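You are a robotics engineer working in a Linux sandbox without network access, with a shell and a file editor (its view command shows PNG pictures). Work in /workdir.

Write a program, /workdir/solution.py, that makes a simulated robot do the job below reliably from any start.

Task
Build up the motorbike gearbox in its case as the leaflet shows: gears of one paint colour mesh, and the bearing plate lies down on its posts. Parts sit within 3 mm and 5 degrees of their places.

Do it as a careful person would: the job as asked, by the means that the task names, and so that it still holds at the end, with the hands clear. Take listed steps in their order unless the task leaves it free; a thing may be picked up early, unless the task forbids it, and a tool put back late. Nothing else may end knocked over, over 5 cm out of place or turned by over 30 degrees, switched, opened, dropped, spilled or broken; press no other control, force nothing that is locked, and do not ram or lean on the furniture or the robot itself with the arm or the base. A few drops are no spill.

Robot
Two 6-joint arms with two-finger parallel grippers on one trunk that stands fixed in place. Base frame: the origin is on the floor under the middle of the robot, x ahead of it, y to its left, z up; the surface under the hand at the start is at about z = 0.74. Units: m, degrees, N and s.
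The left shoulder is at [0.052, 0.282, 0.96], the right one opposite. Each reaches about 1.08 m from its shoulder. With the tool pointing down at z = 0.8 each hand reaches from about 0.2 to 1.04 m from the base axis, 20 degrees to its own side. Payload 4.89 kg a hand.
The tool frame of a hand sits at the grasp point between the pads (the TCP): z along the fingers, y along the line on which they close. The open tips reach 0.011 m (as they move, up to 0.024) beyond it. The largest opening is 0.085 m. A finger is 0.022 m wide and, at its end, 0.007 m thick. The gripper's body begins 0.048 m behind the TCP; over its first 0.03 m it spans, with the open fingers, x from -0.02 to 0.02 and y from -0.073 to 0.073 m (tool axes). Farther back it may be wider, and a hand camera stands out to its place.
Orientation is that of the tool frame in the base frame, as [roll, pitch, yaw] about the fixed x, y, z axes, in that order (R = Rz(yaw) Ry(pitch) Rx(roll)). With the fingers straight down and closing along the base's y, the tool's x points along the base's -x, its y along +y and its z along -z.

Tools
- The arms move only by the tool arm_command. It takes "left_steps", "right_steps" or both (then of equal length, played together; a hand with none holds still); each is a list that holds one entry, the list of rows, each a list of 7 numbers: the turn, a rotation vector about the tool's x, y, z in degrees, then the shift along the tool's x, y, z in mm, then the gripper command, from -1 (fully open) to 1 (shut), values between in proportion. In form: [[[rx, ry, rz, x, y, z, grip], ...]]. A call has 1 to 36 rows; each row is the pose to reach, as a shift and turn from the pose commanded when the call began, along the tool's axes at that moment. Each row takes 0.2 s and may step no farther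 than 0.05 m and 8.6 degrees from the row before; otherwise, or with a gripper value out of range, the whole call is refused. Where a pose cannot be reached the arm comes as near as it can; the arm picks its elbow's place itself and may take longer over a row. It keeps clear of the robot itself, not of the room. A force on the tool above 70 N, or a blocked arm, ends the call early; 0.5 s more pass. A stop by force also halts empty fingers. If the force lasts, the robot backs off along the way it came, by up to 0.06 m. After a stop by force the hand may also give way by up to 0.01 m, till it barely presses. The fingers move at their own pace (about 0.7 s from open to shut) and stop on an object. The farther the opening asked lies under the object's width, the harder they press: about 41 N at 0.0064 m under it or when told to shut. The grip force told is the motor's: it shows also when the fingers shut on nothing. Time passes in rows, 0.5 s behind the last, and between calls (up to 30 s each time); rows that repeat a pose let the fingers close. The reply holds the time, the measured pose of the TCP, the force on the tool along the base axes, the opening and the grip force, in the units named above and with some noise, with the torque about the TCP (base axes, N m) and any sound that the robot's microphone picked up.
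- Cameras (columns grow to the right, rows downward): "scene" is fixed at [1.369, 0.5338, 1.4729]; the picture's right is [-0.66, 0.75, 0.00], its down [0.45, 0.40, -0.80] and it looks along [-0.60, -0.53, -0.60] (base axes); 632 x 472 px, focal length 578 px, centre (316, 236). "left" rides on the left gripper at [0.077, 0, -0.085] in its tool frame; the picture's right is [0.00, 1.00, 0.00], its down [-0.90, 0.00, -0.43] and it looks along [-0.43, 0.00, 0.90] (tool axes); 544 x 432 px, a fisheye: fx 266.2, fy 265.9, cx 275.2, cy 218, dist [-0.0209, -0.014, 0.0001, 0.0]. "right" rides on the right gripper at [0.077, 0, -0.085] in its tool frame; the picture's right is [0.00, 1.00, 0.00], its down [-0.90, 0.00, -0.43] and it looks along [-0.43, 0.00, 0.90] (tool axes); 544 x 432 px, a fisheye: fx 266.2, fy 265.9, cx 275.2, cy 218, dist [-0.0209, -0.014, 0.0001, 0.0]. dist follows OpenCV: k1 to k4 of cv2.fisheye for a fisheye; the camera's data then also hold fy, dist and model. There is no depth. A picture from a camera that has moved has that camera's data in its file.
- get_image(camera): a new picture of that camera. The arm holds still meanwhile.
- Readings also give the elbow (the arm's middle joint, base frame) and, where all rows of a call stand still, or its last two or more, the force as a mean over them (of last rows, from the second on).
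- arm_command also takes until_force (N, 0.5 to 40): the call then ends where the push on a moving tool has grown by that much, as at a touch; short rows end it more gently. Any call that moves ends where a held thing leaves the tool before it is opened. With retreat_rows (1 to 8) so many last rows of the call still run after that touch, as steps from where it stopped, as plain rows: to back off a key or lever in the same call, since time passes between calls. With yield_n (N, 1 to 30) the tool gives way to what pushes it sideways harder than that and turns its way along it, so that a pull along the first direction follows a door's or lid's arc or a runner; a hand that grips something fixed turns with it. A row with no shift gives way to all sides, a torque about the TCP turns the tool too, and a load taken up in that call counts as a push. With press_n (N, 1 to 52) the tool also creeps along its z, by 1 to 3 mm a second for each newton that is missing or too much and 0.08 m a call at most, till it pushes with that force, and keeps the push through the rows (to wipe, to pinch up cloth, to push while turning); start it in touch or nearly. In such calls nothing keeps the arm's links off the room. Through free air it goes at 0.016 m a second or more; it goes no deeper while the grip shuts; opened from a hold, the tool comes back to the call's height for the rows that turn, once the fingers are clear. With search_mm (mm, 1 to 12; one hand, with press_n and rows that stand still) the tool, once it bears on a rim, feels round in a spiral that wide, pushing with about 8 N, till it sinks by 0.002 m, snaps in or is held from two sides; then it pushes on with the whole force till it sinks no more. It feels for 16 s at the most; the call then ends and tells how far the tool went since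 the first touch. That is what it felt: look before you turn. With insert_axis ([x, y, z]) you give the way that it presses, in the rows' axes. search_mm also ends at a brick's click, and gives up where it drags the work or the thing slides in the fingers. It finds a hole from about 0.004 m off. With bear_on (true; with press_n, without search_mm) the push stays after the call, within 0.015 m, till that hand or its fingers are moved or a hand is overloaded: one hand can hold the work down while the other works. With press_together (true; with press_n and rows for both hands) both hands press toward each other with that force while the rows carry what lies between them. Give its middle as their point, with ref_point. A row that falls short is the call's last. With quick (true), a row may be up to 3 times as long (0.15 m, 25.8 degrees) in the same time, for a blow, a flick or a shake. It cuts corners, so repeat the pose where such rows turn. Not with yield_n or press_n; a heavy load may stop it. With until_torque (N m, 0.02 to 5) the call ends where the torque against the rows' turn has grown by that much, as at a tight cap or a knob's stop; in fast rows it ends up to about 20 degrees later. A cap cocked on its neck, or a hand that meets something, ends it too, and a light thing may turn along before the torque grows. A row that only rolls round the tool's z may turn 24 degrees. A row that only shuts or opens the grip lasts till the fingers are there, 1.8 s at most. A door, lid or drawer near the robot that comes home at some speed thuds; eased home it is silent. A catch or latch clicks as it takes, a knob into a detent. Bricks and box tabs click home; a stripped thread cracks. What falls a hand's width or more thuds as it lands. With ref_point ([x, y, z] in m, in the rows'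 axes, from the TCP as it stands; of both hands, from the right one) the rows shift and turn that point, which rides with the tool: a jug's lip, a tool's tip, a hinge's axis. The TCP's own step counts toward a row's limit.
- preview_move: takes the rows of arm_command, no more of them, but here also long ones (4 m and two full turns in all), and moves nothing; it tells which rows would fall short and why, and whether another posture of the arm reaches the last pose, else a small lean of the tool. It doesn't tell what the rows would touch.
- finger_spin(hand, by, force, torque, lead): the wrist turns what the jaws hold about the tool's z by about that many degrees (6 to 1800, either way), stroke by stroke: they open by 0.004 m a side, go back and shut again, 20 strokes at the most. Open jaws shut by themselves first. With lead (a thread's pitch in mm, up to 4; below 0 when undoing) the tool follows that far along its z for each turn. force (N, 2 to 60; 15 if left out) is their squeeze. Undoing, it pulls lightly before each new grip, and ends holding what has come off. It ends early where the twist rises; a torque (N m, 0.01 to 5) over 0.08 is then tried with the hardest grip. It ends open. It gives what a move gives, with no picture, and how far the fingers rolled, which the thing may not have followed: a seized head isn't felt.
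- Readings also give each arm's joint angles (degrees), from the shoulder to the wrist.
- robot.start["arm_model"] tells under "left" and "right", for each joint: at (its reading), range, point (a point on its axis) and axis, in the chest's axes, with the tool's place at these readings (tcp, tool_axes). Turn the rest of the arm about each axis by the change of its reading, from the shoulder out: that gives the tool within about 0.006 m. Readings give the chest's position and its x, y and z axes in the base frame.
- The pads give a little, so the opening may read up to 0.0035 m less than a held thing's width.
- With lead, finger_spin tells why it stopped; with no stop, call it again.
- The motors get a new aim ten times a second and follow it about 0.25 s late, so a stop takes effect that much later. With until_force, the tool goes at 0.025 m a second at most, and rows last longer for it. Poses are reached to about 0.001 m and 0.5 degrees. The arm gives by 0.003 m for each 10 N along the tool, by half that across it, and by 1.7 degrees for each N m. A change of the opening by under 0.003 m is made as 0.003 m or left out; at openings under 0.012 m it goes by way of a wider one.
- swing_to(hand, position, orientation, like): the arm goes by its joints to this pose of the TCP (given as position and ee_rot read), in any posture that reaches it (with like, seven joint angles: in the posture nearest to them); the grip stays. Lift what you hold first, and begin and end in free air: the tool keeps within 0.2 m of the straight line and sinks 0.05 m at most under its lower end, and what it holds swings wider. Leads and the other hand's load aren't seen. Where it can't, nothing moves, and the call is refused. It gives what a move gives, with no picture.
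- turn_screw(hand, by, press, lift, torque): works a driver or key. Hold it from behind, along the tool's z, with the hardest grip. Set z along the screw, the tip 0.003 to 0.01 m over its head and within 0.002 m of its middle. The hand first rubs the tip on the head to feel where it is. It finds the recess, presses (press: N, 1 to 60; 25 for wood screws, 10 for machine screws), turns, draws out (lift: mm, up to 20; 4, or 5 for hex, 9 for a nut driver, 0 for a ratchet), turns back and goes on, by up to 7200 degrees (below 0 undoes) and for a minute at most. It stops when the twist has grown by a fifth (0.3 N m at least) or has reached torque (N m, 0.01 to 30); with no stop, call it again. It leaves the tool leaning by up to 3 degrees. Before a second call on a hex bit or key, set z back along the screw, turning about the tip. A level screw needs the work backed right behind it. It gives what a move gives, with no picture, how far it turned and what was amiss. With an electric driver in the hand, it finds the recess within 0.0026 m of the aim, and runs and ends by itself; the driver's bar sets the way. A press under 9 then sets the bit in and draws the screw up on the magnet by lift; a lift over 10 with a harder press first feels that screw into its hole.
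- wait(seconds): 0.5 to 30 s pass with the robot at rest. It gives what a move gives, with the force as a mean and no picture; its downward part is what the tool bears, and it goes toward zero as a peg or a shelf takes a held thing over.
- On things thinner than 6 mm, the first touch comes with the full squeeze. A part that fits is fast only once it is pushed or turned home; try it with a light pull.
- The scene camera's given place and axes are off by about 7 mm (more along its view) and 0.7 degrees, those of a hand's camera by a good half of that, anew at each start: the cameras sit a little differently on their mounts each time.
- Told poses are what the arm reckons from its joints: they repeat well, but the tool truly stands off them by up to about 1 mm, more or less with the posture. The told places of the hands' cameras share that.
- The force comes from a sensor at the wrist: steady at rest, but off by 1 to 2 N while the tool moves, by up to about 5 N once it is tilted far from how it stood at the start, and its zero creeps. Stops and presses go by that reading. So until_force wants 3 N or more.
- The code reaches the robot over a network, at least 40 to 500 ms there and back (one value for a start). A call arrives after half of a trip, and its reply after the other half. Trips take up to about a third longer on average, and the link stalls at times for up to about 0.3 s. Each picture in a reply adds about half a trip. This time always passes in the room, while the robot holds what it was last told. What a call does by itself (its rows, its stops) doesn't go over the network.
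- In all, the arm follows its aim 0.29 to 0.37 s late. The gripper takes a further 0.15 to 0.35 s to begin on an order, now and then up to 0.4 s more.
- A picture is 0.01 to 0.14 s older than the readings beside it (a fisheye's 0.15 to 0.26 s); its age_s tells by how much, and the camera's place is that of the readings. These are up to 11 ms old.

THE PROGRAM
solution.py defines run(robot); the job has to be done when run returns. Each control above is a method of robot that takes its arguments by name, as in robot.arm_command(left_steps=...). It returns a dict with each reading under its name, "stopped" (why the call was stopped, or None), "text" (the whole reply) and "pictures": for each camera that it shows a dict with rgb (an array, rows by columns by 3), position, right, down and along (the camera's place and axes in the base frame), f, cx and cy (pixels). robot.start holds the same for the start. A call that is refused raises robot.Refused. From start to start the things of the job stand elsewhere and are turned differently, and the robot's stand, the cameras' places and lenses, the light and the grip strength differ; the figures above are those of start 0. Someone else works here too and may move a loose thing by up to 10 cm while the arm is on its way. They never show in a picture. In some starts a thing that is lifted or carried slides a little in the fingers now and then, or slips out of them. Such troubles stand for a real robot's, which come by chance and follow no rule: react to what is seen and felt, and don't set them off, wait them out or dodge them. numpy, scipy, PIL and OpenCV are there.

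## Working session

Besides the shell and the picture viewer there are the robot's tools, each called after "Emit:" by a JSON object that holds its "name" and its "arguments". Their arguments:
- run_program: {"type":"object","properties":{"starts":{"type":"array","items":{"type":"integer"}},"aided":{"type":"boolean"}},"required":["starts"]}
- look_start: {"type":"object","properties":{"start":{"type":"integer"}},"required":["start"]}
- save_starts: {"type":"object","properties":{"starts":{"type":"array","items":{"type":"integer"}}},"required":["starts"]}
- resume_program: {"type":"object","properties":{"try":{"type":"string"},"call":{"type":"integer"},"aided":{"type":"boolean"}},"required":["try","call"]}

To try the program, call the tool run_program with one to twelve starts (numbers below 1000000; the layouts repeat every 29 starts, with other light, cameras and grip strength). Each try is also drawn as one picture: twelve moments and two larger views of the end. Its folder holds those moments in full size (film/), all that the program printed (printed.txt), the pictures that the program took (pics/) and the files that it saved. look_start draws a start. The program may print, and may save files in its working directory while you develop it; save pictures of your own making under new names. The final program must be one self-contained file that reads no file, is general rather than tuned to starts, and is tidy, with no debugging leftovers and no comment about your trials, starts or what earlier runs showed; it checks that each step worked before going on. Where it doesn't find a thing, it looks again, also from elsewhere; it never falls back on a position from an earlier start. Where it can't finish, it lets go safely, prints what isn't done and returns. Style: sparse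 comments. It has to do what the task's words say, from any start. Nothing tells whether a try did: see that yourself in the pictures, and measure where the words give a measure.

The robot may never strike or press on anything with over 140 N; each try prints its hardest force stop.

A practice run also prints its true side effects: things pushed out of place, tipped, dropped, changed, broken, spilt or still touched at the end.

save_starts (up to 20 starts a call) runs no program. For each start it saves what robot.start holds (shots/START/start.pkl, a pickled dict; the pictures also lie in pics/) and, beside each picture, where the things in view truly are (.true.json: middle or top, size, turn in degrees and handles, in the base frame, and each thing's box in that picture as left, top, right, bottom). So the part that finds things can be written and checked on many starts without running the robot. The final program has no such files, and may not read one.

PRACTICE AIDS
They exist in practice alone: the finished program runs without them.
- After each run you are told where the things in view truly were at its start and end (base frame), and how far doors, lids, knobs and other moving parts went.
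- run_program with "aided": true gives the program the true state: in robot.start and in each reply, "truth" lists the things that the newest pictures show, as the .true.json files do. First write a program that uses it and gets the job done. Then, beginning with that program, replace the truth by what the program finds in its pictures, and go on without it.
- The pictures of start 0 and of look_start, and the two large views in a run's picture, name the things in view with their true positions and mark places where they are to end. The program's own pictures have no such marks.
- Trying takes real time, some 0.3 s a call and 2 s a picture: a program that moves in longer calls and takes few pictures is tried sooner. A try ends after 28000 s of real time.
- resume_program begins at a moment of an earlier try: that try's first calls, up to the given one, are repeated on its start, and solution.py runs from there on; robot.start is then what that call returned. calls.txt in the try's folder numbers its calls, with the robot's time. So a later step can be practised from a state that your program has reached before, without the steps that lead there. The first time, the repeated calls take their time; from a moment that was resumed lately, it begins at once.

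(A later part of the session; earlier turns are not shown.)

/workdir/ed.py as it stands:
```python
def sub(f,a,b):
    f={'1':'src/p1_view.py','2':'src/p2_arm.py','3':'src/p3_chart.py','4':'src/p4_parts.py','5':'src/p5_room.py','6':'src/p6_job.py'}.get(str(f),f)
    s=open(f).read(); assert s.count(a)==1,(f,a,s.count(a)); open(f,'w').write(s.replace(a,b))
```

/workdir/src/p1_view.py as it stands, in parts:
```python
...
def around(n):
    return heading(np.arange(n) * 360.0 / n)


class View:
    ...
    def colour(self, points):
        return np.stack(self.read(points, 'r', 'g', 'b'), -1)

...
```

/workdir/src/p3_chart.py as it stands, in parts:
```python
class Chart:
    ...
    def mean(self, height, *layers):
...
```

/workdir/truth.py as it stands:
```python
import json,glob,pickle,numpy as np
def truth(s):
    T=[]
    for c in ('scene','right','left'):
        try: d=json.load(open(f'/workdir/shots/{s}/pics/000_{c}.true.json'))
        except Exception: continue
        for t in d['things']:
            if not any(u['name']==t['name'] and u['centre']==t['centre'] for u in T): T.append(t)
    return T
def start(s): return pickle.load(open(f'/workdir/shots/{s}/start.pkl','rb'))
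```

```bash
cd /workdir && cat src/p3_chart.py src/x_dbg.py kin.py dev.py ed.py
```

```text
class Chart:
    """A grid on the bench, onto which several pictures are laid at chosen heights."""

    def __init__(self, views, low, high, step):
        self.views, self.step, self.known = views, step, {}
        x, y = np.meshgrid(*(np.arange(low[k], high[k], step) for k in (0, 1)), indexing='ij')
        self.points = np.float32(np.stack([x, y, np.full_like(x, TABLE)], -1))

    def stack(self, height, *layers):
        """For 'clear' and each layer, its values by picture and cell."""
        seen = np.array([view.read(self.points + height * UP, 'clear', *layers) for view in self.views])
        seen[:, 1:] *= seen[:, :1]
        return seen.swapaxes(0, 1)

    def mean(self, height, *layers):
        if (height, layers) not in self.known:
            points = self.points + height * UP
            sums = np.zeros((len(layers) + 1, *points.shape[:2]))
            for view in self.views:
                clear, *values = view.read(points, 'clear', *layers)
                weight = clear / ((points - view.place) ** 2).sum(-1) ** 2
                sums += [weight] + [weight * value for value in values]
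            self.known[height, layers] = sums[1:] / (sums[0] + 0.3)
        return self.known[height, layers]

    def sweep(self, terms, angles=(0,)):
        """Best score of a turning pattern, and its turn. terms: (map, points of the pattern, weight)."""
        reach = int(max(apart(points, (0, 0)).max() for _, points, _ in terms) / self.step) + 2
        best, turn = np.full(self.points.shape[:2], -9.0), np.zeros(self.points.shape[:2])
        for angle in angles:
            score = 0
            for values, points, weight in terms:
                cells = np.int32(np.round(turned(points, angle)[:, :2] / self.step)) + reach
                kernel = np.zeros((2 * reach + 1,) * 2, np.float32)
                np.add.at(kernel, tuple(cells.T), weight / len(points))
                score = score + cv2.filter2D(np.float32(values), -1, kernel, borderType=cv2.BORDER_CONSTANT)
            turn[score > best] = angle
            best = np.maximum(best, score)
        return best, turn

    def peaks(self, score, turn, least, spacing):
        """(score, place, turn) of the local bests, the best first."""
        size = int(spacing / self.step) * 2 + 1
        cells = map(tuple, np.argwhere((score > least) & (score == ndimage.maximum_filter(score, size))))
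        return sorted(((score[c], np.float64(self.points[c]), turn[c]) for c in cells), key=lambda p: -p[0])


def patch(xs, ys, zs=0.0):
    return np.stack(np.meshgrid(xs, ys, zs), -1).reshape(-1, 3)


def turned(points, angle):
    return points @ np.array([heading(angle), heading(angle + 90), UP])


def climb(score, start, steps):
    """The nearest best of a score, sought in steps of about this size."""
    simplex = np.vstack([np.zeros(len(steps)), np.eye(len(steps))])
    found = minimize(lambda x: -score(start + x * steps), simplex[0], method='Nelder-Mead',
                     options={'initial_simplex': simplex, 'xatol': 0.03, 'fatol': 1e-3})
    return start + found.x * steps, -found.fun


def leaflet_fit(views, stand, inset):
    """How well the edges of a leaflet's stand (x, y, facing) show as paper against the bench."""
    t, edges = np.linspace(0.05, 0.95, 12)[:, None], []
    for side in heading([90, -90]):
        end = LEAFLET_HALF * side
        edges += [(end + t * LEAFLET_TOP, side), (end + t * LEAFLET_HEEL, side), (end * t, heading(0)),
                  (end * t + LEAFLET_TOP, unit(LEAFLET_TOP)), (end * t + LEAFLET_HEEL, heading(180))]
    inner, outer = (turned(np.vstack([p + way * inset * out for p, out in edges]), stand[2]) + at_height(stand, TABLE)
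                    for way in (-1, 1))
    shown = sum(np.prod(v.read(inner, 'paper', 'clear') + v.read(outer, 'bench', 'clear'), 0) for v in views)
    return np.sqrt(shown + 0.1).mean() - np.sqrt(0.1)


def find_leaflets(views, work):
    """The leaflets on their stands, which face the work."""
    chart = Chart(views, (0.1, -1.15), (1.4, 1.15), 0.01)
    across, depth, terms = np.arange(-0.2, 0.201, 0.01), np.arange(-0.18, 0, 0.01), []
    for height in (0.0, 0.08, 0.16, 0.24):
        clear, bench, paper = chart.stack(height, 'bench', 'paper')
        free, x = bench.max(0), height * LEAFLET_TOP[0] / LEAFLET_TOP[2]
        solid = paper.sum(0) / (clear.sum(0) + 0.2) - free
        if height:
            terms += [(solid, patch([x], across), 0.25), (free, patch([x + 0.02], across), 0.1)]
        else:
            terms += [(solid, patch(depth, [-0.2, 0.2]), 0.5), (solid, patch([-0.185, -0.01], across), 0.5),
                      (free, patch(depth, [-0.225, 0.225]), 0.5), (free, patch([-0.21, 0.015], across), 0.5)]
    stands = []
    for _, place, facing in chart.peaks(*chart.sweep(terms, np.arange(-180, 180, 3)), 1.45, 0.12):
        stand = np.array([*place[:2], facing])
        if (work - place) @ heading(facing) < LEAFLET_HEEL[0] / 2:
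            stand += (*turned(LEAFLET_HEEL, facing)[:2], 180)
        if all(apart(stand, other) > 0.38 for other in stands):
            for inset in (0.012, 0.003):
                stand, fit = climb(lambda s: leaflet_fit(views, s, inset), stand, np.array([1, 1, 200]) * inset)
            if fit > 0.3:
                stands.append(stand)
    return stands


def hole_map(view, centre, radius, reach, step=0.5 * MM):
    """How much each place within reach looks like a dark hole in a level face, and the places' offsets."""
    cells, rim = int(reach / step), int((radius + 2 * MM) / step)
    line = np.arange(-cells - rim, cells + rim + 1) * step
    offsets = patch(line, line).reshape(len(line), len(line), 3)
    distance = apart(offsets[cells:-cells, cells:-cells], (0, 0))
    pattern, mask = np.float32(np.clip((distance - radius) / MM, -1, 1)), np.float32(distance < radius + 2 * MM)
    match = cv2.matchTemplate(view.read(centre + offsets, 'grey'), pattern, cv2.TM_CCOEFF_NORMED, mask=mask)
    offsets = offsets[rim:-rim, rim:-rim]
    return np.clip(np.nan_to_num(match), 0, 1) * view.read(centre + offsets, 'clear'), offsets


def trace_ring(view, centre, radius, face=1, band=1.6 * MM):
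    """Follows the round edge of a level face that lies outside (1) or inside (-1) it: centre, radius, scatter."""
    spokes, t = around(48), np.arange(-band, band * 1.01, band / 16)
    basis, weight = np.c_[spokes[:, :2], np.ones(48)], np.ones(48)
    for _ in range(3):
        points = centre + spokes[:, None] * (radius + face * t)[:, None]
        colour, clear = view.colour(points), view.read(points, 'clear').min(1) + 1e-3
        unlike = np.linalg.norm(colour - np.median(colour[:, -5:], (0, 1)), axis=-1)
        fall = -ndimage.gaussian_filter1d(unlike, 3, order=1, mode='nearest')
        fall = np.maximum(fall - 0.5 * fall.max(1, keepdims=True), 0) + 1e-9
        edge = face * (fall * t).sum(1) / fall.sum(1)
        for _ in range(5):
            fit = np.linalg.lstsq(basis * (weight * clear)[:, None], edge * weight * clear, rcond=None)[0]
            miss = edge - basis @ fit
            weight = 1 / np.hypot(1, miss / (0.15 * MM))
        centre, radius = centre + (fit[0], fit[1], 0), radius + fit[2]
    return centre, radius, np.median(abs(miss)) + (clear.mean() < 0.6)


def find_hole(view, centre, radius, reach):
    match, offsets = hole_map(view, centre, radius, reach)
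    best = np.unravel_index(match.argmax(), match.shape)
    if match[best] > 0.7:
        centre, found, scatter = trace_ring(view, centre + offsets[best], radius)
        if scatter < 0.22 * MM and abs(found - radius) < 1.2 * MM:
            return centre
    return None


class Case:
    """The case, by its five holes: post, drum's bearing, input bearing, output bearing, post."""

    def __init__(self, middle, angle):
        self.middle, self.angle = at_height(middle, TABLE), angle
        self.holes = self.place(np.c_[HOLE_ROW, np.zeros(5), HOLE_TOP])

    def place(self, points):
        return self.middle + turned(np.array(points), self.angle)

    def local(self, points):
        return turned(points - self.middle, -self.angle)

    def holds(self, points):
        return (abs(self.local(points)[..., :2] - (0.004, 0)) < (0.104, 0.052)).all(-1)

    def floors(self, point):
        """The heights over the bench at which something may stand there."""
        beyond = (abs(self.local(point)[:2] - (0.004, 0)) - (0.112, 0.066)).max()
        return [12 * MM] if self.holds(point) else [6 * MM] * int(beyond < 0.004) + [0.0] * int(beyond > -0.002)

    def blocks(self):
        corners = self.place([(-0.097, -0.049, 0), (0.105, -0.049, 0), (0.105, 0.049, 0), (-0.097, 0.049, 0)])
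        walls = [block(corners[k - 1], corners[k], 2 * MM, TABLE + 0.026) for k in range(4)]
        return walls + [block(hole, hole, radius * MM, hole[2]) for hole, radius in zip(self.holes, (10, 17, 17, 17, 10))]

    def match(self, view, reach):
        """How well the holes show together in a picture, and how far from where they should."""
        maps = [hole_map(view, hole, radius, reach) for hole, radius in zip(self.holes, HOLE_RADIUS)]
        match = sum(cv2.blur(ndimage.maximum_filter(m, 9), (5, 5)) ** 2 for m, _ in maps)
        best = np.unravel_index(match.argmax(), match.shape)
        return match[best], maps[0][1][best]


def find_case(views):
    chart = Chart(views, (0.25, -0.7), (1.2, 0.7), 0.004)
    green, grey, free = *chart.mean(0.006, 'green'), *chart.mean(0.02, 'plain'), chart.stack(0, 'bench')[1].max(0)
    along, across = np.arange(-0.096, 0.097, 0.004), np.arange(-0.04, 0.041, 0.004)
    terms = [(green, patch(along, [-0.057, -0.053, 0.053, 0.057]), 1.0), (grey, patch(along[1:-1], across), 0.5),
             (free, np.r_[patch(along, [-0.068, 0.068]), patch([-0.108, 0.108], across)], 0.5),
             (free, np.r_[patch(along, [-0.052, 0.052]), patch([-0.092, 0.092], across)], -0.5)]
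    found = []
    for _, place, angle in chart.peaks(*chart.sweep(terms, np.arange(0, 180, 2)), 0.8, 0.1)[:2]:
        for case in (Case(place, angle), Case(place, angle + 180)):
            matches, shifts = zip(*sorted((case.match(view, 0.028) for view in views), key=lambda m: -m[0])[:3])
            found.append((np.mean(matches), Case(place + np.median(shifts, 0), case.angle)))
    match, case = max(found, key=lambda f: f[0], default=(0, None))
    return case if match > 2.6 else None


def calibrate(views, case, mount):
    """Finds one camera's mount together with the case, from the holes as that camera shows them."""
    state, count = np.r_[mount, case.middle[:2] / MM, case.angle, 0], 0
    leeway = np.array([4, 4, 4, 0.5, 0.5, 0.5, 1e4, 1e4, 1e4, 0.5])

    def holes(state):
        for view in views:
            view.remount(state[:6])
        return Case(state[6:8] * MM, state[8]).holes + state[9] * MM * UP

    def misses(state):
        where = holes(state)
        off = [(view.pixel(where[k]) - pixel) / 0.3 for view, k, pixel in seen]
        return np.concatenate(off + [state / leeway])

    for reach in (0.025, 0.004):
        where, seen = holes(state), []
        for view in views:
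            match, shift = Case(state[6:8] * MM, state[8]).match(view, reach)
            for k in range(5 if match > 1.8 else 0):
                centre = find_hole(view, where[k] + shift, HOLE_RADIUS[k], 0.003)
                if centre is not None and unit(view.place - centre)[2] > 0.7:
                    seen.append((view, k, view.pixel(centre)))
        fit = least_squares(misses, state, loss='soft_l1')
        state, count = fit.x, int((abs(fit.fun[:-10]) < 3).sum()) // 2
    holes(state)
    return state[:6], Case(state[6:8] * MM, state[8]), count


# ---- debug tail ----
import pickle, time as _t, builtins
np.set_printoptions(precision=1, suppress=True, linewidth=220, legacy='1.25')
_CAP = 900
_F = open('dbg.txt', 'w'); _S = dict(calls=0, t=0, truth=None, log=[], job=None, t0=_t.time())
def L(*a): builtins.print('%d %.0fs' % (_S['calls'], _S['t']), *a, file=_F, flush=True)
def print(*a): builtins.print('#%d' % _S['calls'], *a); L('!!', *a)
_N = {'first': 'white', 'second': 'yellow', 'third': 'red', 'fourth': 'blue'}
def _true(name, near):
    T = [t for t in _S['truth'] or [] if ' '.join(_N.get(w, w) for w in t['name'].split()) == name]
    if not T: return '-'
    t = min(T, key=lambda t: np.linalg.norm(t['centre'] - near)); return 'true%s tilt %s yaw %s' % ((t['centre'] - near) * 1e3, t['tilt'], t['yaw'])
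def _p(p): return np.r_[p[:3] * 1e3, p[3:]]
class _R:
    def __init__(s, r): s.r, s.start, s.Refused = r, r.start, r.Refused
    def __getattr__(s, n):
        def f(**k):
            if _S['calls'] > _CAP: raise SystemExit('call cap')
            r = getattr(s.r, n)(**k); _S['calls'] += 1; _S['t'] = r.get('time_s', _S['t'])
            if n == 'get_image':
                _S['truth'] = r.get('truth'); p = dict(r['pictures'][k['camera']]); p['rgb'] = cv2.imencode('.png', p['rgb'])[1]
                _S['log'].append((_S['calls'], k['camera'], p, r.get('truth')))
            elif 'press_n' in k or (r['stopped'] and 'as was asked' not in r['stopped']):
                h = 'left' if 'left_steps' in k else 'right'
                L('   ', {a: b for a, b in k.items() if 'steps' not in a}, np.array(r[h + '_position']) * 1e3, r[h + '_contact_force'], r[h + '_finger_gap'], (r['stopped'] or '')[:170], *[l[:200] for l in r['text'].split('\n') if l.startswith(('heard', 'search'))])
            return r
        return f
def _wrap(cls, name, after):
    f = cls.__dict__[name]
    def g(s, *a, **k):
        r = f(s, *a, **k); after(s, r, *a); return r
    setattr(cls, name, g)
for _c in (Part, Ring, Rod, Plate):
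    if 'inspect' in _c.__dict__: _wrap(_c, 'inspect', lambda s, r, *a: L('inspect', s.name, '%.2f' % r[0], r[1] * 1e3, r[2].round(2).tolist(), _true(s.name, r[1])))
    if 'slide' in _c.__dict__: _wrap(_c, 'slide', lambda s, r, v, c, *a: L('  slide', np.asarray(r) * 1e3 if r is not None else r, _true(s.name, c)))
_wrap(Job, 'take', lambda s, r, h, w, p: L('  took', h.name, _p(w[0]), 'gap %.1f' % (h.gap * 1e3), 'hold', h.hold.centre * 1e3))
_wrap(Job, 'lower', lambda s, r, h, p, q: L('  lowered', _p(h.pose - q)))
_wrap(Job, 'press_home', lambda s, r, *a: L('  felt %.1f' % (r * 1e3)))
_wrap(Job, 'set_down', lambda s, r, h, *a: L('  set down', _p(h.pose)))
_wrap(Job, 'take_stock', lambda s, r, *a: L('stock; missing:', [p.name for p in s.parts if p.centre is None], s.case.middle * 1e3, '%.1f' % s.case.angle))
_wrap(Job, '__init__', lambda s, r, *a: _S.update(job=s))
_run = run
def run(robot):
    try: _run(_R(robot))
    finally:
        j = _S['job']; L('end; real %.0f s, cpu %.0f' % (_t.time() - _S['t0'], _t.process_time()))
        pickle.dump(dict(pics=_S['log'], start=robot.start, mount={h.name: h.mount for h in j.hands}, tint={h.name: h.tint for h in j.hands},
                         cases={h.name: h.case and (h.case.middle, h.case.angle) for h in j.hands}, leaf=j.leaflets), open('log.pkl', 'wb'))
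"""kinematic dry run: perception replaced by truth, contacts faked"""
from dev import *
class R:
    Refused=KeyError
    def __init__(s,n): s.start=start(0); s.r={k:v for k,v in s.start.items() if k!='pictures'}; s.n=0
    def arm_command(s,**k):
        s.n+=1;h=[h for h in HANDS if h+'_steps' in k][0];row=np.array(k[h+'_steps'][0]);Q=Rotation.from_euler('xyz',s.r[h+'_ee_rot'],degrees=True)
        d=np.diff(np.vstack([np.zeros(7),row]),axis=0);W=Rotation.from_rotvec(np.vstack([np.zeros(3),row[:,:3]]),degrees=True)
        assert len(row)<=36 and np.linalg.norm(d[:,3:6],axis=1).max()<50 and np.degrees((W[:-1].inv()*W[1:]).magnitude()).max()<8.6
        s.r[h+'_position']=s.r[h+'_position']+Q.apply(row[-1,3:6])*1e-3;s.r[h+'_ee_rot']=(Q*Rotation.from_rotvec(row[-1,:3],degrees=True)).as_euler('xyz',degrees=True)
        s.r[h+'_finger_gap']=max(.0425*(1-row[-1,6]),s.w);return dict(s.r,stopped=None)
for c in (Part,Rod): c.inspect=lambda s,v,c:(1,s.centre,s.axis)
for c in (Ring,Plate,Rod): c.slide=Part.slide
class FV:
    def mask_leaflets(s,*a): return s
Hand.look=lambda s:FV()
ph=Job.press_home;Job.press_home=lambda s,p:ph(s,p)*0
tk=Job.take
def take(s,h,w,p):
    s.robot.w=p.width;tk(s,h,w,p);O.append('%s:%s%s'%(short(p.name),h.name[0],'%+d'%w[0,4] if w[0,4] else ''))
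Job.take=take
ps=Job.plan_sweep
def plan(s,p,q):
    r=ps(s,p,q);O.append('<sweep %s %d@%d yaw%d lean%d>'%(short(p.name),np.linalg.norm(r[3])*1e3,bearing(r[3]),r[2][3],r[2][4]) if r else '<NO SWEEP %s>'%short(p.name));return r
Job.plan_sweep=plan
rt=Room.route
def route(s,h,a,b,g,l=()):
    r=rt(s,h,a,b,g,l)
    if r is None: print('no route',h.name,a,b,g,len(l),(s.clearance(h,np.linspace(a,b,12),g,l)*1e3).round())
    return r
Room.route=route
Job.sightings=lambda *a:[]
for n in map(int,sys.argv[1:]) if len(sys.argv)>1 else sorted(CAL):
    r=R(n);r.w=0;j=Job(r);T=truth(n%29);O=[];t0=time.time();j.case,j.leaflets=layout(n);j.fixed=j.case.blocks()
    j.clutter=Clutter.__new__(Clutter);j.clutter.chart=ch=Chart([],(0.25,-0.85),(1.2,0.85),4*MM);m=n if n in CAL else 18;S=pickle.load(open('v/stock%d.pkl'%m,'rb'))[1]
    loc=j.case.local(ch.points);c=np.clip(np.int32(np.round((layout(m)[0].place(loc)[...,:2]-(.25,-.85))/.004)),0,np.subtract(S.shape[1:],1))
    j.clutter.solid=S[:,c[...,0],c[...,1]]&((loc[...,0]<-.3)&(loc[...,1]<.18)&(loc[...,1]>-.25)|(m==n))
    for p in j.parts:
        t=[t for t in T if myname(t['name'])==p.name]
        if not t: p.skip=1;continue
        t=t[0];T.remove(t);p.centre=np.array(t['centre'])
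        if 'plate' in p.name: p.axis=heading(t['yaw'])
        elif t['tilt']>45: p.axis=heading(t['yaw']+90)
    j.rack_block=j.rack();j.clutter.forget(j.room().blocks)
    for h in j.hands: h.case=j.case;h.move(h.rest)
    for f,p in [(f,p) for f in (j.move_aside,j.fit) for p in j.parts if not hasattr(p,'skip')]:
        try: j.persist(f,p)
        except Trouble as e: print(e);j.hand.hold=None
    j.finish();print(n,r.n,'%.0fs'%(time.time()-t0),*[o for k,o in enumerate(O) if O[k-2:k]!=[o,o] and (o[-1] not in 'lr' or o[:4] in ('sedr','bepl','insh','oush'))])
import glob,time,sys
for f in sorted(glob.glob('/workdir/src/p*.py')): exec(compile(open(f).read(),f,'exec'))
from data import *
from truth import *
from mont import mont
np.set_printoptions(precision=3,suppress=True,linewidth=200)
def views(s): return [View(p) for n,p in survey(s) if n!='scene']
def bgr(v): return np.ascontiguousarray(v.picture['rgb'][:,:,::-1])
def orthomap(V,low=(.2,-.95),high=(1.25,.95),step=.002,h=0):
    ch=Chart(V,low,high,step);I=[]
    for v in V:
        v.r,v.g,v.b=np.moveaxis(v.picture['rgb'],-1,0)
    c,b,g,r,be=ch.stack(h,'b','g','r','bench')
    w=c*(be+.02)**3; I=np.stack([(x*w).sum(0)/((w*c).sum(0)+1e-12) for x in(b,g,r)],-1).clip(0,255).astype(np.uint8)
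    return I,lambda p:np.int32(np.round((np.asarray(p)[...,:2]-low)/step)[...,::-1])
def handviews(s):
    L=survey(s); return {h:[View(p) for n,p in L if n==h] for h in HANDS}
def scene(s):
    M,c,B=pickle.load(open('/workdir/sv.pkl','rb'))[s];H=handviews(s)
    return [v.remount(M[h]) for h in HANDS for v in H[h]],Case(*c),B
class Fake:
    def __init__(s): s.start=start(0)
def hands():
    r=Fake();R=dict(r.start);return [Hand(r,n,R) for n in HANDS]
NAME={'first':'white','second':'yellow','third':'red','fourth':'blue'}
def myname(n): w=n.split(); return ' '.join([NAME.get(w[0],w[0])]+w[1:])
def short(n): return ''.join(w[:2] for w in n.split())
def crop(v,p,size,n=200,marks=()):
    u=v.pixel(p);k=size*266/np.linalg.norm(v.place-p)/n
    I=cv2.warpAffine(bgr(v),np.array([[k,0,u[0]-n/2*k],[0,k,u[1]-n/2*k]]),(n,n),flags=cv2.INTER_CUBIC|cv2.WARP_INVERSE_MAP);I=np.uint8(255*(I/255.)**.75)
    for m in marks:
        q=np.round((v.pixel(m)-u)/k+n/2).astype(int)
        if q.min()>=0 and q.max()<n: I[q[1],q[0]]=(0,255,0)
    return I
CAL={int(f.split('start')[1].split('/')[0]):f for f in sorted(glob.glob('/workdir/runs/016_*/log.pkl')+glob.glob('/workdir/cal/*start*/log.pkl'))}
def job(s):
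    d=pickle.load(open(CAL[s],'rb'));j=Job(Fake());j.case=Case(*d['case']);j.leaflets=d['leaf'];j.fixed=j.case.blocks()
    V=[]
    for h in j.hands:
        h.case=j.case;h.mount=d['mount'][h.name];P=[p for n,p in d['views'] if n==h.name];W=[View(p) for p in P[:6]];h.tint=np.median([v.tint for v in W],0)
        V+=[v.remount(h.mount) for v in W+[View(p,h.tint) for p in P[6:]]]
    return j,V
class Run:
    def __init__(s,name):
        s.d=d=pickle.load(open(glob.glob('/workdir/runs/'+name+'/log.pkl')[0],'rb'));s.pics={p[0]:p for p in d['pics']};s.case=Case(*d['cases']['right'])
    def view(s,n):
        _,h,p,t=s.pics[n];v=View(dict(p,rgb=cv2.imdecode(p['rgb'],1)),s.d['tint'][h]).remount(s.d['mount'][h]).mask_leaflets(s.d['leaf']);v.truth=t;v.hand=h;v.n=n;return v
    def before(s,n,k=1): return [s.view(m) for m in [m for m in s.pics if m<=n][-k:]]
    def job(s):
        j=Job(Fake());d=s.d;j.case=s.case;j.leaflets=d['leaf'];j.fixed=j.case.blocks();V=[]
        for h in j.hands:
            h.case=Case(*d['cases'][h.name]);h.mount=d['mount'][h.name];h.tint=d['tint'][h.name]
            P=[d['start']['pictures'][h.name]]+[dict(p[2],rgb=cv2.imdecode(p[2]['rgb'],1)) for p in d['pics'][:20] if p[1]==h.name]
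            V+=[View(p,None if k<6 else h.tint).remount(h.mount) for k,p in enumerate(P)]
        return j,V
def layout(n):
    G=sorted(f for f in glob.glob('/workdir/runs/*_start*/dbg.txt') if int(f.split('start')[1].split('/')[0])%29==n)
    if n in CAL: d=pickle.load(open(CAL[n],'rb'));return Case(*d['case']),pickle.load(open('/workdir/v/stock%d.pkl'%n,'rb'))[0]
    SV=pickle.load(open('/workdir/sv.pkl','rb'))
    if n in SV: return Case(*SV[n][1]),SV[n][2]
    B,C=pickle.load(open('/workdir/lay.pkl','rb'))[n];near=n in (0,2,3,5,6,7,10,11,12,16,18,20,21,22,23,25,27,28)
    c=Case(C[0][0],wrap(C[0][1]-90,180)+(90 if near else -90));b=min(B,key=lambda b:apart(b[0],c.place((0,.2,0))))
    b=np.r_[b[0],b[1]] if apart(b[0],c.place((0,.2,0)))<.12 else np.r_[c.place((0,.2,0))[:2],c.angle-90]
    return c,[b,np.r_[c.place((-.586,.192,0))[:2],c.angle-90],np.r_[c.place((.733,-.017,0))[:2],c.angle+90]]
def sub(f,a,b):
    f={'1':'src/p1_view.py','2':'src/p2_arm.py','3':'src/p3_chart.py','4':'src/p4_parts.py','5':'src/p5_room.py','6':'src/p6_job.py'}.get(str(f),f)
    s=open(f).read(); assert s.count(a)==1,(f,a,s.count(a)); open(f,'w').write(s.replace(a,b))
```

```bash
cd /workdir && sed -i "s/'%+d'%w\[0,4\] if w\[0,4\]/'%+d'%w[0][4] if w[0][4]/" kin.py && (python3 kin.py $(seq 0 2 28) 2>&1 | uniq -c > v/k0.txt &) ; cd /workdir; timeout 560 python3 kin.py $(seq 1 2 28) 2>&1 | uniq -c > v/k1.txt; cat v/k0.txt v/k1.txt | cut -c1-330
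```

```text
      1 0 319 7s insh:l oush:l whouge:r+10 reinge:r-10 reinge:l-5 blinge:l+5 sedr:l bepl:l
      1 2 309 5s insh:r oush:r whinge:r+10 yeouge:r-5 sedr:r+10 bepl:l bepl:r
      1 4 290 3s insh:r oush:r sedr:l sedr:r+50 bepl:r
      1 6 293 4s insh:l oush:l whinge:r+20 blouge:r+35 sedr:r bepl:r
      1 8 287 3s insh:l oush:l sedr:r sedr:r-55 bepl:r
      1 too many tries with the red input gear
      1 10 434 20s <sweep reouge 58@110 yaw20 lean45> insh:r insh:r oush:r reouge:r+35 reinge:r-15 reinge:r-5 reinge:r-5 blouge:r+5 sedr:r bepl:r
      1 12 321 9s insh:l oush:l whouge:r+10 yeinge:r+20 cado:r+15 cado:r+20 sedr:l+5 bepl:l
      1 14 274 3s insh:r oush:r sedr:r bepl:r
     12 Trying again: the thrust collar could not be taken where it was.
      1 too many tries with the thrust collar
      1 16 312 42s <NO SWEEP thco> insh:l oush:l blinge:r+10 <NO SWEEP thco> <NO SWEEP thco> cado:l+25 cado:l+47 sedr:l+5 bepl:l
      1 18 365 9s <sweep reouge 58@130 yaw40 lean45> insh:r insh:r oush:r yeinge:l+20 reouge:r+35 blouge:r+5 thco:r+5 cado:r+50 sedr:r bepl:l
      1 20 328 7s insh:r oush:r yeinge:r+10 reouge:r+20 blouge:r-5 thco:r+10 sedr:r bepl:l bepl:r
      1 22 300 4s insh:l oush:l whinge:r+20 cado:r+10 sedr:r bepl:r
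      1 24 275 3s insh:l oush:l sedr:l bepl:r
      1 26 284 6s insh:l oush:l cado:l-10 sedr:r bepl:r
      1 28 322 5s insh:l oush:l whinge:r+10 thco:l+35 cado:r+5 sedr:r sedr:l-55 bepl:l
      1 1 275 2s insh:r oush:r sedr:r bepl:r
      1 3 333 8s insh:l oush:l whinge:r+15 yeinge:r+5 blinge:r+30 thco:l+30 cado:r+10 sedr:r bepl:l
      1 5 356 11s <sweep reouge 58@-130 yaw-39 lean45> sedr:l insh:l oush:l yeinge:l+15 reouge:r+25 blouge:r+35 thco:l+15 cado:l-5 sedr:l bepl:l
      1 7 332 8s insh:l oush:l whouge:r+35 reouge:r+35 blouge:r-10 thco:l-15 cado:r+10 sedr:l+5 bepl:l
      1 9 271 3s insh:l oush:l sedr:l bepl:l
      1 11 353 9s <sweep thco 78@119 yaw30 lean40> sedr:r insh:r oush:l whinge:r+30 yeouge:r-15 yeinge:r+30 reouge:r+30 thco:l-45 sedr:r bepl:l
      1 13 286 6s insh:r oush:r cado:r-5 sedr:r bepl:r
      1 15 273 3s insh:l oush:l sedr:l bepl:l
      1 17 272 3s insh:r oush:r sedr:l bepl:l
      1 19 297 6s insh:r oush:r cado:l-15 sedr:r bepl:r+5 bepl:r
      1 too many tries with the case dowel
     12 Trying again: the case dowel could not be taken where it was.
      1 too many tries with the case dowel
      1 21 555 60s <sweep cado 127@-130 yaw-40 lean40> insh:l-10 <sweep cado 57@40 yaw-49 lean50> insh:l+10 <sweep cado 57@-140 yaw-50 lean45> insh:l-10 <sweep cado 57@40 yaw-49 lean50> insh:l+10 <sweep cado 57@-140 yaw-50 lean45> insh:l-10 <sweep cado 57@40 yaw-49 lean50> insh:l+10 <sweep cado 57@-140 yaw-50 lean45> insh:l-10 <
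      1 too many tries with the thrust collar
      1 23 410 19s insh:l oush:l yeinge:r+25 thco:r+5 thco:r+5 cado:l+10 sedr:r bepl:l
      1 25 311 5s insh:l oush:l yeinge:r+15 reouge:l+35 thco:l+15 sedr:l+5 bepl:l
      1 27 335 8s insh:l oush:l whinge:l+5 yeouge:l+10 reouge:r+25 thco:r+15 cado:r+5 sedr:r bepl:l
```

```bash
cd /workdir && ls runs; grep -n -i -B6 -A8 "fell short" runs/018_start1/dbg.txt | cut -c1-330 | head -60; ls runs/018_start1
```

```text
003_start4
004_start4
005_start0
006_start4
007_start0
008_start0
009_start3
009_start4
010_start0
010_start11
010_start18
010_start21
010_start28
010_start5
010_start8
010_start9
011_start0
012_start0
013_start0
014_start0
015_start11
015_start5
016_start11
016_start18
016_start21
016_start28
016_start4
016_start5
017_start0
017_start1
017_start4
018_start0
018_start1
019_start0
020_start0
021_start0
022_start1
023_start1
95-601 1240s   felt -1.1
96-606 1249s inspect case dowel 0.84 [619.5  44.1 753. ] [0.0, 0.0, 1.0] true[-0.5 -0.1 -0. ] tilt 0 yaw -25.0
97-611 1259s   took right [619.5  44.1 780.2 -80.    0. ] gap 10.0 hold [-0.3  0.  27.1]
98-613 1261s   slide [0. 0. 0.] true[ 1.  -0.   0.2] tilt 1 yaw -30.0
99-620 1280s     {'press_n': 40, 'search_mm': 4} [733.8  66.  860.7] [-3.5, 0.1, 4.7] 0.0095 stopped in row 10 (right hand): it sank and bears again, or is held from two sides; the commanded pose is now the measured one
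100-621 1281s   lowered [-0.2 -0.5 -3.1  0.2 -0.1]
101:623 1285s !! Trying again: the right arm fell short of its aim (out of reach).
102-643 1333s inspect case dowel 0.02 [ 800.3 -113.3  759. ] [0.0, 0.0, 1.0] true[-66.3 179.3  83. ] tilt 1 yaw -29.0
103-648 1345s inspect case dowel 0.27 [789.7 -40.5 751. ] [-0.1, 1.0, 0.0] true[-55.7 106.5  91. ] tilt 1 yaw -29.0
104-660 1375s inspect case dowel 0.13 [796.1 315.7 745. ] [-0.97, 0.24, 0.0] true[ -62.1 -249.7   97. ] tilt 1 yaw -29.0
105-665 1384s inspect case dowel 0.07 [726.1 303.7 753. ] [0.0, 0.0, 1.0] true[   7.9 -237.7   89. ] tilt 1 yaw -29.0
106-669 1390s inspect case dowel 0.49 [785.3 365.3 753. ] [0.0, 0.0, 1.0] true[ -51.3 -299.3   89. ] tilt 1 yaw -29.0
107-669 1390s !! Trying again: the case dowel could not be taken where it was.
108-673 1394s inspect case dowel 0.44 [784.2 364.3 753. ] [0.0, 0.0, 1.0] true[ -50.2 -298.3   89. ] tilt 1 yaw -29.0
109-673 1394s !! Trying again: the case dowel could not be taken where it was.
calls.txt
dbg.txt
film
film.png
log.pkl
pics
printed.txt
solution.py
```

```bash
cd /workdir && sed -n 616,626p runs/018_start1/calls.txt | cut -c1-400; head -3 runs/018_start1/calls.txt | cut -c1-300; grep -n "def move" -A12 runs/018_start1/solution.py | head -20; grep -n "def seat(" -A14 runs/018_start1/solution.py
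```

```text
616 1265.9 s arm_command
617 1267.1 s arm_command
618 1268.3 s arm_command
619 1270.0 s arm_command
620 1280.1 s arm_command
621 1281.3 s arm_command
622 1283.4 s arm_command
623 1284.8 s arm_command
624 1286.5 s arm_command
625 1288.3 s arm_command
626 1288.4 s get_image
1 3.9 s arm_command
2 7.5 s arm_command
3 10.4 s arm_command
354:    def move(self, *goals, step=0.04):
355-        """Straight lines through free air, with a halt at each goal."""
356-        poses, start = [], self.pose
357-        for goal in goals:
358-            poses += [*between(start, goal, step, 7.0), goal, goal]
359-            start = goal
360-        stopped = self.follow(poses[:-1])
361-        if stopped or np.linalg.norm(self.position - start[:3]) > 0.008:
362-            raise Trouble(f'the {self.name} arm fell short of its aim ({stopped or "out of reach"})')
363-
364-    def settle(self, goal, tolerance=0.3 * MM):
365-        for _ in range(4):
366-            pose = self.pose
--
1393:    def move_aside(self, part):
1394-        """Moves a part that could no longer be taken once the case is filled."""
1395-        if part.centre is None or self.choose_grasp(part, self.hands, later=True) or not self.choose_grasp(part, self.hands):
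1396-            return True
1397-        self.set_down(self.pick_up(part))
1398-        return False
1345:    def seat(self, hand, part, seated):
1346-        above = shifted(seated, (SHAFT_TOP + 0.015 - part.seat) * UP)
1347-        self.go(hand, above)
1348-        try:
1349-            self.lower(hand, part, seated)
1350-        except Slipped as trouble:
1351-            print(f'{trouble} over its place')
1352-        hand.release(part.width)
1353-        hand.move(shifted(hand.pose, (OVER - hand.position[2]) * UP), step=0.02)
1354-        height = self.press_home(part)
1355-        part.last_seen, part.fitted = part.place_in(hand.case), abs(height) < 2.2 * MM
1356-        if height > -2.2 * MM:
1357-            part.centre, part.axis = part.last_seen + height * UP, part.axis_in(hand.case)
1358-        if not part.fitted:
1359-            raise Trouble(f'the {part.name} is not home: the fingers felt {height / MM:+.0f} mm')
```

```bash
cd /workdir && cat t9.py; echo ------; cat t6.py; echo -----; cat truth.py; cat data.py; grep -c . runs/018_start1/dbg.txt; grep inspect runs/018_start[01]/dbg.txt | cut -d: -f2 | cut -c1-150 | head -70
```

```text
from dev import *
def cue(V,c):
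    top=c+UP*.006;V=best_views(V,top+around(36)*.017)
    if not V: return None
    s=np.mean([v.read(top+around(72)[:,None]*np.array([14.5,15.5,16.5])[:,None]*MM,'steel') for v in V],0).mean(1)
    l=np.mean([v.read(top+around(36)*.009,'light').mean()-v.read(top+around(36)*.023,'light').mean() for v in V])
    d=np.mean([np.log(v.colour(top+around(36)*.0097).mean(0)+4)-np.log(np.median(v.colour(top+around(36)*.023),0)+4) for v in V],0)
    w=np.mean([abs(np.fft.rfft(v.read(top+around(256)*.0154,'light'))/128) for v in V],0)
    return '%d/%d/%d'%((d[0]-d[1])*100,(d[2]-d[1])*100,10*w[18]/np.delete(w,18)[12:25].mean())
for key in ('second input gear','thrust collar'):
    o=[]
    for s in sorted(CAL):
        j,V=job(s)
        o+=[cue(V,np.array(t['centre'])) for t in truth(s%29) if t['name']==key]
    print(key,*o)
    for name in ('017_start0','017_start1','017_start4'):
        r=Run(name);o=[]
        for n in [n for n in sorted(r.pics) if 50<n<430]:
            pos=np.array(r.pics[n][2]['position'])
            T=[t for t in r.pics[n][3] if t['name']==key and np.linalg.norm(pos-t['centre'])<.36]
            if T and len(o)<9: o+=[x for x in [cue([r.view(n)],np.array(T[0]['centre']))] if x]
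        print('  ',*o)
------
from dev import *
I=[]
for s in map(int,sys.argv[1:]) if len(sys.argv)>1 else sorted(CAL):
    j,V=job(s);t0=time.time();B=j.leaflets;j.take_stock(V);T=truth(s%29);o=[]
    for p in j.parts:
        e=99 if p.centre is None else min(np.linalg.norm(p.centre-t['centre']) for t in T if myname(t['name'])==p.name)
        if e>.0028: o.append('%s %s'%(short(p.name),'none' if e==99 else '%.1f %s%s'%(e*1e3,p.centre,'_'*int(p.lying))))
    print(s,'%.0fs'%(time.time()-t0),len(B),len(j.leaflets),' | '.join(o))
    M,px=orthomap(V,(.25,-.85),(1.2,.85),.004);h=j.clutter.solid.sum(0);M[h>0]=np.array([(0,0,0),(255,0,0),(255,255,0),(0,255,0),(0,255,255),(0,0,255)])[h[h>0]];I.append(M)
    pickle.dump((j.leaflets,j.clutter.solid),open('v/stock%d.pkl'%s,'wb'))
I+=[I[0]*0]*(-len(I)%3)
cv2.imwrite('v/a.png',np.vstack([np.hstack(I[k:k+3]) for k in range(0,len(I),3)]))
-----
import json,glob,pickle,numpy as np
def truth(s):
    T=[]
    for c in ('scene','right','left'):
        try: d=json.load(open(f'/workdir/shots/{s}/pics/000_{c}.true.json'))
        except Exception: continue
        for t in d['things']:
            if not any(u['name']==t['name'] and u['centre']==t['centre'] for u in T): T.append(t)
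    return T
def start(s): return pickle.load(open(f'/workdir/shots/{s}/start.pkl','rb'))
import pickle,glob
SV={int(f.split('start')[1].split('/')[0]):f for f in sorted(glob.glob('/workdir/runs/009_*/log.pkl')+glob.glob('/workdir/runs/010_*/log.pkl'))}
def survey(s): return pickle.load(open(SV[s],'rb'))
130
54 153s inspect selector drum 0.60 [920.9 173.6 789. ] [0.0, 0.0, 1.0] true[ 0.1  0.4 -0. ] tilt 0 yaw -124.0
58 163s inspect output shaft 0.67 [664.4 125.3 795. ] [0.0, 0.0, 1.0] true[-0.4 -0.3 -0. ] tilt 0 yaw 82.0
62 172s inspect input shaft 0.43 [610.3 133.6 795. ] [0.0, 0.0, 1.0] true[-0.3 -0.6 -0. ] tilt 0 yaw 82.0
66 183s inspect input shaft 0.45 [610.2 132.9 795. ] [0.0, 0.0, 1.0] true[-0.2  0.1 -0. ] tilt 0 yaw 82.0
90 236s inspect output shaft 0.65 [664.1 125.7 795. ] [0.0, 0.0, 1.0] true[-0.1 -0.7 -0. ] tilt 0 yaw 82.0
112 288s inspect white output gear 0.90 [ 924.9 -138.8  746. ] [0.0, 0.0, 1.0] true[ 0.1 -0.2 -0. ] tilt 0 yaw 167.0
124 314s inspect white output gear 0.99 [ 631.2 -249.4  746. ] [0.0, 0.0, 1.0] true[-0.2  0.4  0. ] tilt 0 yaw 167.0
147 368s inspect white input gear 0.98 [ 545.7 -251.5  746. ] [0.0, 0.0, 1.0] true[-0.7  0.5 -0. ] tilt 0 yaw -178.0
165 410s inspect yellow output gear 0.98 [588.3 -18.1 746. ] [0.0, 0.0, 1.0] true[-0.3  0.1 -0. ] tilt 0 yaw -135.0
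187 458s inspect yellow input gear 0.88 [ 697.  -306.8  746. ] [0.0, 0.0, 1.0] true[ 0.   0.8 -0. ] tilt 0 yaw 141.0
213 514s inspect red output gear 0.84 [ 580.8 -141.7  746. ] [0.0, 0.0, 1.0] true[-0.8  0.7 -0. ] tilt 0 yaw 57.0
235 563s inspect red input gear 0.90 [ 475.9 -354.1  746. ] [0.0, 0.0, 1.0] true[ 0.1  0.1 -0. ] tilt 0 yaw -78.0
249 597s inspect red input gear 0.80 [ 480.2 -338.4  746. ] [0.0, 0.0, 1.0] true[-0.2 -0.6  0. ] tilt 0 yaw -73.0
270 644s inspect blue input gear 0.97 [878.9  21.9 746. ] [0.0, 0.0, 1.0] true[ 0.1 -0.9 -0. ] tilt 0 yaw 153.0
281 670s inspect blue input gear 0.97 [881.7  18.1 746. ] [0.0, 0.0, 1.0] true[-0.7 -0.1 -0. ] tilt 0 yaw 154.0
291 695s inspect blue input gear 0.99 [881.4  18.2 746. ] [0.0, 0.0, 1.0] true[-0.4 -0.2 -0. ] tilt 0 yaw 154.0
316 768s inspect blue input gear 1.00 [886.2  14.9 746. ] [0.0, 0.0, 1.0] true[-0.2  0.1 -0. ] tilt 0 yaw 152.0
342 845s inspect blue input gear 0.47 [ 754.2 -227.6  746. ] [0.0, 0.0, 1.0] true[136.8 242.6  -0. ] tilt 0 yaw 149.0
353 870s inspect blue input gear 0.47 [ 754.1 -227.6  746. ] [0.0, 0.0, 1.0] true[136.9 242.6  -0. ] tilt 0 yaw 149.0
54 133s inspect selector drum 0.13 [1193.5 -173.2  789. ] [0.0, 0.0, 1.0] true[-443.5 -154.8   -0. ] tilt 0 yaw 114.0
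71 164s inspect selector drum 0.29 [517.4 -72.7 754.8] [0.47, 0.88, 0.0] true[ 232.6 -255.3   34.2] tilt 0 yaw 114.0
75 171s inspect selector drum 0.21 [ 760.9 -139.2  789. ] [0.0, 0.0, 1.0] true[ -10.9 -188.8   -0. ] tilt 0 yaw 114.0
79 178s inspect selector drum 0.04 [ 767.6 -165.8  789. ] [0.0, 0.0, 1.0] true[ -17.6 -162.2   -0. ] tilt 0 yaw 114.0
92 211s inspect selector drum 0.06 [862.2 -56.1 789. ] [0.0, 0.0, 1.0] true[-112.2 -271.9   -0. ] tilt 0 yaw 114.0
96 219s inspect selector drum 0.00 [ 841.9 -111.5  789. ] [0.0, 0.0, 1.0] true[ -91.9 -216.5   -0. ] tilt 0 yaw 114.0
100 226s inspect selector drum 0.00 [841.8 -86.7 789. ] [0.0, 0.0, 1.0] true[ -91.8 -241.3   -0. ] tilt 0 yaw 114.0
116 272s inspect selector drum 0.00 [916.9 163.9 789. ] [0.0, 0.0, 1.0] true[-166.9 -491.9   -0. ] tilt 0 yaw 114.0
121 285s inspect selector drum 0.00 [908.3 -49.7 789. ] [0.0, 0.0, 1.0] true[-158.3 -278.3   -0. ] tilt 0 yaw 114.0
134 316s inspect selector drum 0.00 [ 911.6 -272.4  789. ] [0.0, 0.0, 1.0] true[-161.6  -55.6   -0. ] tilt 0 yaw 114.0
138 323s inspect selector drum 0.06 [ 867.5 -279.3  789. ] [0.0, 0.0, 1.0] true[-117.5  -48.7   -0. ] tilt 0 yaw 114.0
142 331s inspect selector drum 0.22 [ 837.8 -283.8  789. ] [0.0, 0.0, 1.0] true[-87.8 -44.2  -0. ] tilt 0 yaw 114.0
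153 358s inspect selector drum 0.65 [ 750.1 -328.1  789. ] [0.0, 0.0, 1.0] true[-0.1  0.1 -0. ] tilt 0 yaw 114.0
157 365s inspect output shaft 0.69 [ 729.7 -192.3  795. ] [0.0, 0.0, 1.0] true[-0.7  0.3 -0. ] tilt 0 yaw -79.0
161 373s inspect input shaft 0.53 [ 783.8 -181.8  795. ] [0.0, 0.0, 1.0] true[-0.8 -0.2 -0. ] tilt 0 yaw -79.0
165 380s inspect input shaft 0.53 [ 783.1 -182.   795. ] [0.0, 0.0, 1.0] true[-0.1  0.  -0. ] tilt 0 yaw -79.0
190 430s inspect output shaft 0.67 [ 729.1 -192.8  795. ] [0.0, 0.0, 1.0] true[-0.1  0.8 -0. ] tilt 0 yaw -79.0
211 468s inspect white output gear 0.98 [563.5 152.2 746. ] [0.0, 0.0, 1.0] true[-0.5 -0.2 -0. ] tilt 0 yaw 174.0
222 489s inspect white output gear 0.00 [559.  150.7 746. ] [0.0, 0.0, 1.0] true[33.  81.3 -0. ] tilt 0 yaw 176.0
231 511s inspect white output gear 1.00 [592.  232.4 746. ] [0.0, 0.0, 1.0] true[-0.  -0.4 -0. ] tilt 0 yaw 176.0
257 562s inspect white input gear 0.98 [ 501.1 -102.3  746. ] [0.0, 0.0, 1.0] true[-0.1  0.3 -0. ] tilt 0 yaw 35.0
283 607s inspect yellow output gear 0.93 [878.8  21.5 746. ] [0.0, 0.0, 1.0] true[ 0.2  0.5 -0. ] tilt 0 yaw 42.0
309 657s inspect yellow input gear 0.50 [ 862.1 -177.9  746. ] [0.0, 0.0, 1.0] true[-326.1  138.9   -0. ] tilt 0 yaw -58.0
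320 676s inspect yellow input gear 0.53 [ 862.4 -178.2  746. ] [0.0, 0.0, 1.0] true[-326.4  139.2   -0. ] tilt 0 yaw -58.0
335 706s inspect yellow input gear 0.98 [872.1 -51.7 746. ] [0.0, 0.0, 1.0] true[-336.1   12.7   -0. ] tilt 0 yaw -58.0
346 727s inspect yellow input gear 0.84 [872.1 -51.7 746. ] [0.0, 0.0, 1.0] true[-336.1   12.7   -0. ] tilt 0 yaw -58.0
394 848s inspect yellow input gear 1.00 [536.2 -38.8 746. ] [0.0, 0.0, 1.0] true[-0.2 -0.2 -0. ] tilt 0 yaw -58.0
417 895s inspect red output gear 0.84 [613.9 -56.6 746. ] [0.0, 0.0, 1.0] true[ 0.1 -0.4 -0. ] tilt 0 yaw -164.0
442 941s inspect red input gear 0.97 [868.7 275.8 746. ] [0.0, 0.0, 1.0] true[-0.7  0.2 -0. ] tilt 0 yaw 128.0
457 971s inspect red input gear 0.97 [807.3 131.1 746. ] [0.0, 0.0, 1.0] true[-0.3 -0.1 -0. ] tilt 0 yaw 91.0
481 1016s inspect blue input gear 0.97 [739.7 249.4 746. ] [0.0, 0.0, 1.0] true[ 0.3  0.6 -0. ] tilt 0 yaw -44.0
501 1052s inspect blue output gear 1.00 [526.5 261.8 746. ] [0.0, 0.0, 1.0] true[ 0.5  0.2 -0. ] tilt 0 yaw 34.0
533 1113s inspect thrust collar 0.93 [ 863.2 -178.4  745. ] [0.0, 0.0, 1.0] true[-0.2  0.4 -0. ] tilt 0 yaw -72.0
564 1168s inspect thrust collar 0.93 [872.8 -51.1 745. ] [0.0, 0.0, 1.0] true[ 0.2  0.1 -0. ] tilt 0 yaw 142.0
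580 1201s inspect thrust collar 0.84 [835.  -50.5 745. ] [0.0, 0.0, 1.0] true[-1.  -0.5 -0. ] tilt 0 yaw 72.0
606 1249s inspect case dowel 0.84 [619.5  44.1 753. ] [0.0, 0.0, 1.0] true[-0.5 -0.1 -0. ] tilt 0 yaw -25.0
643 1333s inspect case dowel 0.02 [ 800.3 -113.3  759. ] [0.0, 0.0, 1.0] true[-66.3 179.3  83. ] tilt 1 yaw -29.0
648 1345s inspect case dowel 0.27 [789.7 -40.5 751. ] [-0.1, 1.0, 0.0] true[-55.7 106.5  91. ] tilt 1 yaw -29.0
660 1375s inspect case dowel 0.13 [796.1 315.7 745. ] [-0.97, 0.24, 0.0] true[ -62.1 -249.7   97. ] tilt 1 yaw -29.0
665 1384s inspect case dowel 0.07 [726.1 303.7 753. ] [0.0, 0.0, 1.0] true[   7.9 -237.7   89. ] tilt 1 yaw -29.0
669 1390s inspect case dowel 0.49 [785.3 365.3 753. ] [0.0, 0.0, 1.0] true[ -51.3 -299.3   89. ] tilt 1 yaw -29.0
673 1394s inspect case dowel 0.44 [784.2 364.3 753. ] [0.0, 0.0, 1.0] true[ -50.2 -298.3   89. ] tilt 1 yaw -29.0
677 1399s inspect case dowel 0.48 [784.  363.2 753. ] [0.0, 0.0, 1.0] true[ -50.  -297.2   89. ] tilt 1 yaw -29.0
681 1404s inspect case dowel 0.55 [783.4 361.6 753. ] [0.0, 0.0, 1.0] true[ -49.4 -295.6   89. ] tilt 1 yaw -29.0
685 1408s inspect case dowel 0.43 [784.3 365.7 753. ] [0.0, 0.0, 1.0] true[ -50.3 -299.7   89. ] tilt 1 yaw -29.0
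689 1413s inspect case dowel 0.48 [784.6 363.6 753. ] [0.0, 0.0, 1.0] true[ -50.6 -297.6   89. ] tilt 1 yaw -29.0
693 1418s inspect case dowel 0.49 [784.2 363.9 753. ] [0.0, 0.0, 1.0] true[ -50.2 -297.9   89. ] tilt 1 yaw -29.0
697 1423s inspect case dowel 0.48 [783.4 361.7 753. ] [0.0, 0.0, 1.0] true[ -49.4 -295.7   89. ] tilt 1 yaw -29.0
701 1427s inspect case dowel 0.44 [784.4 366.  753. ] [0.0, 0.0, 1.0] true[ -50.4 -300.    89. ] tilt 1 yaw -29.0
705 1432s inspect case dowel 0.48 [785.4 365.1 753. ] [0.0, 0.0, 1.0] true[ -51.4 -299.1   89. ] tilt 1 yaw -29.0
709 1436s inspect case dowel 0.43 [784.3 364.7 753. ] [0.0, 0.0, 1.0] true[ -50.3 -298.7   89. ] tilt 1 yaw -29.0
```

```bash
cd /workdir && sed -i "s/for name in ('017_start0','017_start1','017_start4')/for name in ('017_start0','017_start1','017_start4','018_start1')/" t9.py && python3 t9.py
```

```text
second input gear 2/-55/29 3/-86/49 2/-68/35 3/-99/46 2/-54/13 2/-54/11
   4/-73/98 2/-58/25 2/-71/34 2/-62/29 3/-70/40 2/-91/46 3/-91/27 2/-66/45 3/-93/48
   2/-62/37 1/-38/49 1/-75/27 2/-71/35 2/-78/26 3/-79/30 3/-67/35 4/-100/40 4/-108/21
   3/-101/38 5/-58/29 0/-17/17 0/-15/13 0/-53/9 0/-40/10 3/-103/44 1/-79/23 2/-57/25
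   3/-111/21 4/-95/62 3/-84/65 4/-90/85 5/-72/101 1/-42/47 1/-55/29 2/-74/22 2/-70/41
thrust collar 9/-54/7 8/-62/9 5/-38/6 8/-56/8 5/-42/6 4/-30/7 5/-40/8 9/-61/9 6/-43/7 9/-64/6 6/-35/10 5/-32/6
   6/-47/10 8/-59/2 7/-47/10 7/-58/15 5/-52/4 8/-75/11 4/-36/2 5/-50/5 8/-81/8
   10/-59/7 10/-63/21 8/-48/15 7/-52/12 -3/-20/16 -7/-6/13 6/-45/11 9/-50/11 0/-5/8
   7/-56/8 7/-51/18 -11/-8/12 3/-42/5 6/-46/19 4/-41/2 6/-46/9 9/-49/4 6/-36/1
   7/-43/15 9/-50/1 4/-25/3 7/-48/9 7/-41/12 10/-66/10 11/-80/15 9/-61/5 11/-76/4
```

```bash
cd /workdir && python3 - <<'E'
from ed import sub
sub('t9.py',"    return '%d/%d/%d'%((d[0]-d[1])*100,(d[2]-d[1])*100,10*w[18]/np.delete(w,18)[12:25].mean())",
"    a,b=np.mean([(lambda c:c[::2]-c[1]-v.tint)(np.log(v.colour(top+around(36)*.0097).mean(0)+4)) for v in V],0)\n    return '%d/%d'%((d[0]-d[1])*100/(d[1]-d[2]),-100*a/b)")
E
python3 t9.py
```

```text
second input gear 4/3 4/5 3/3 3/4 3/3 4/3
   6/4 4/3 3/3 4/3 4/4 3/4 3/4 4/4 3/4
   4/5 3/1 2/4 2/4 3/4 4/4 4/4 4/4 4/4
   3/4 9/5 0/-27 -3/-43 1/3 1/0 3/3 2/3 3/4
   3/4 4/5 3/4 4/5 7/5 3/5 3/4 2/5 3/5
thrust collar 16/16 13/15 13/15 15/15 13/13 13/15 14/15 16/15 14/14 14/14 17/17 17/18
   14/18 13/13 14/15 12/14 9/10 11/11 11/13 11/14 10/12
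   17/16 17/17 17/18 14/16 -15/-28 -101/-331 14/14 17/17 -9/-29
   12/13 14/17 -135/-4426 8/3 13/12 11/3 13/12 19/17 18/18
   17/15 18/18 16/16 16/15 18/20 15/16 14/14 16/17 15/15
```

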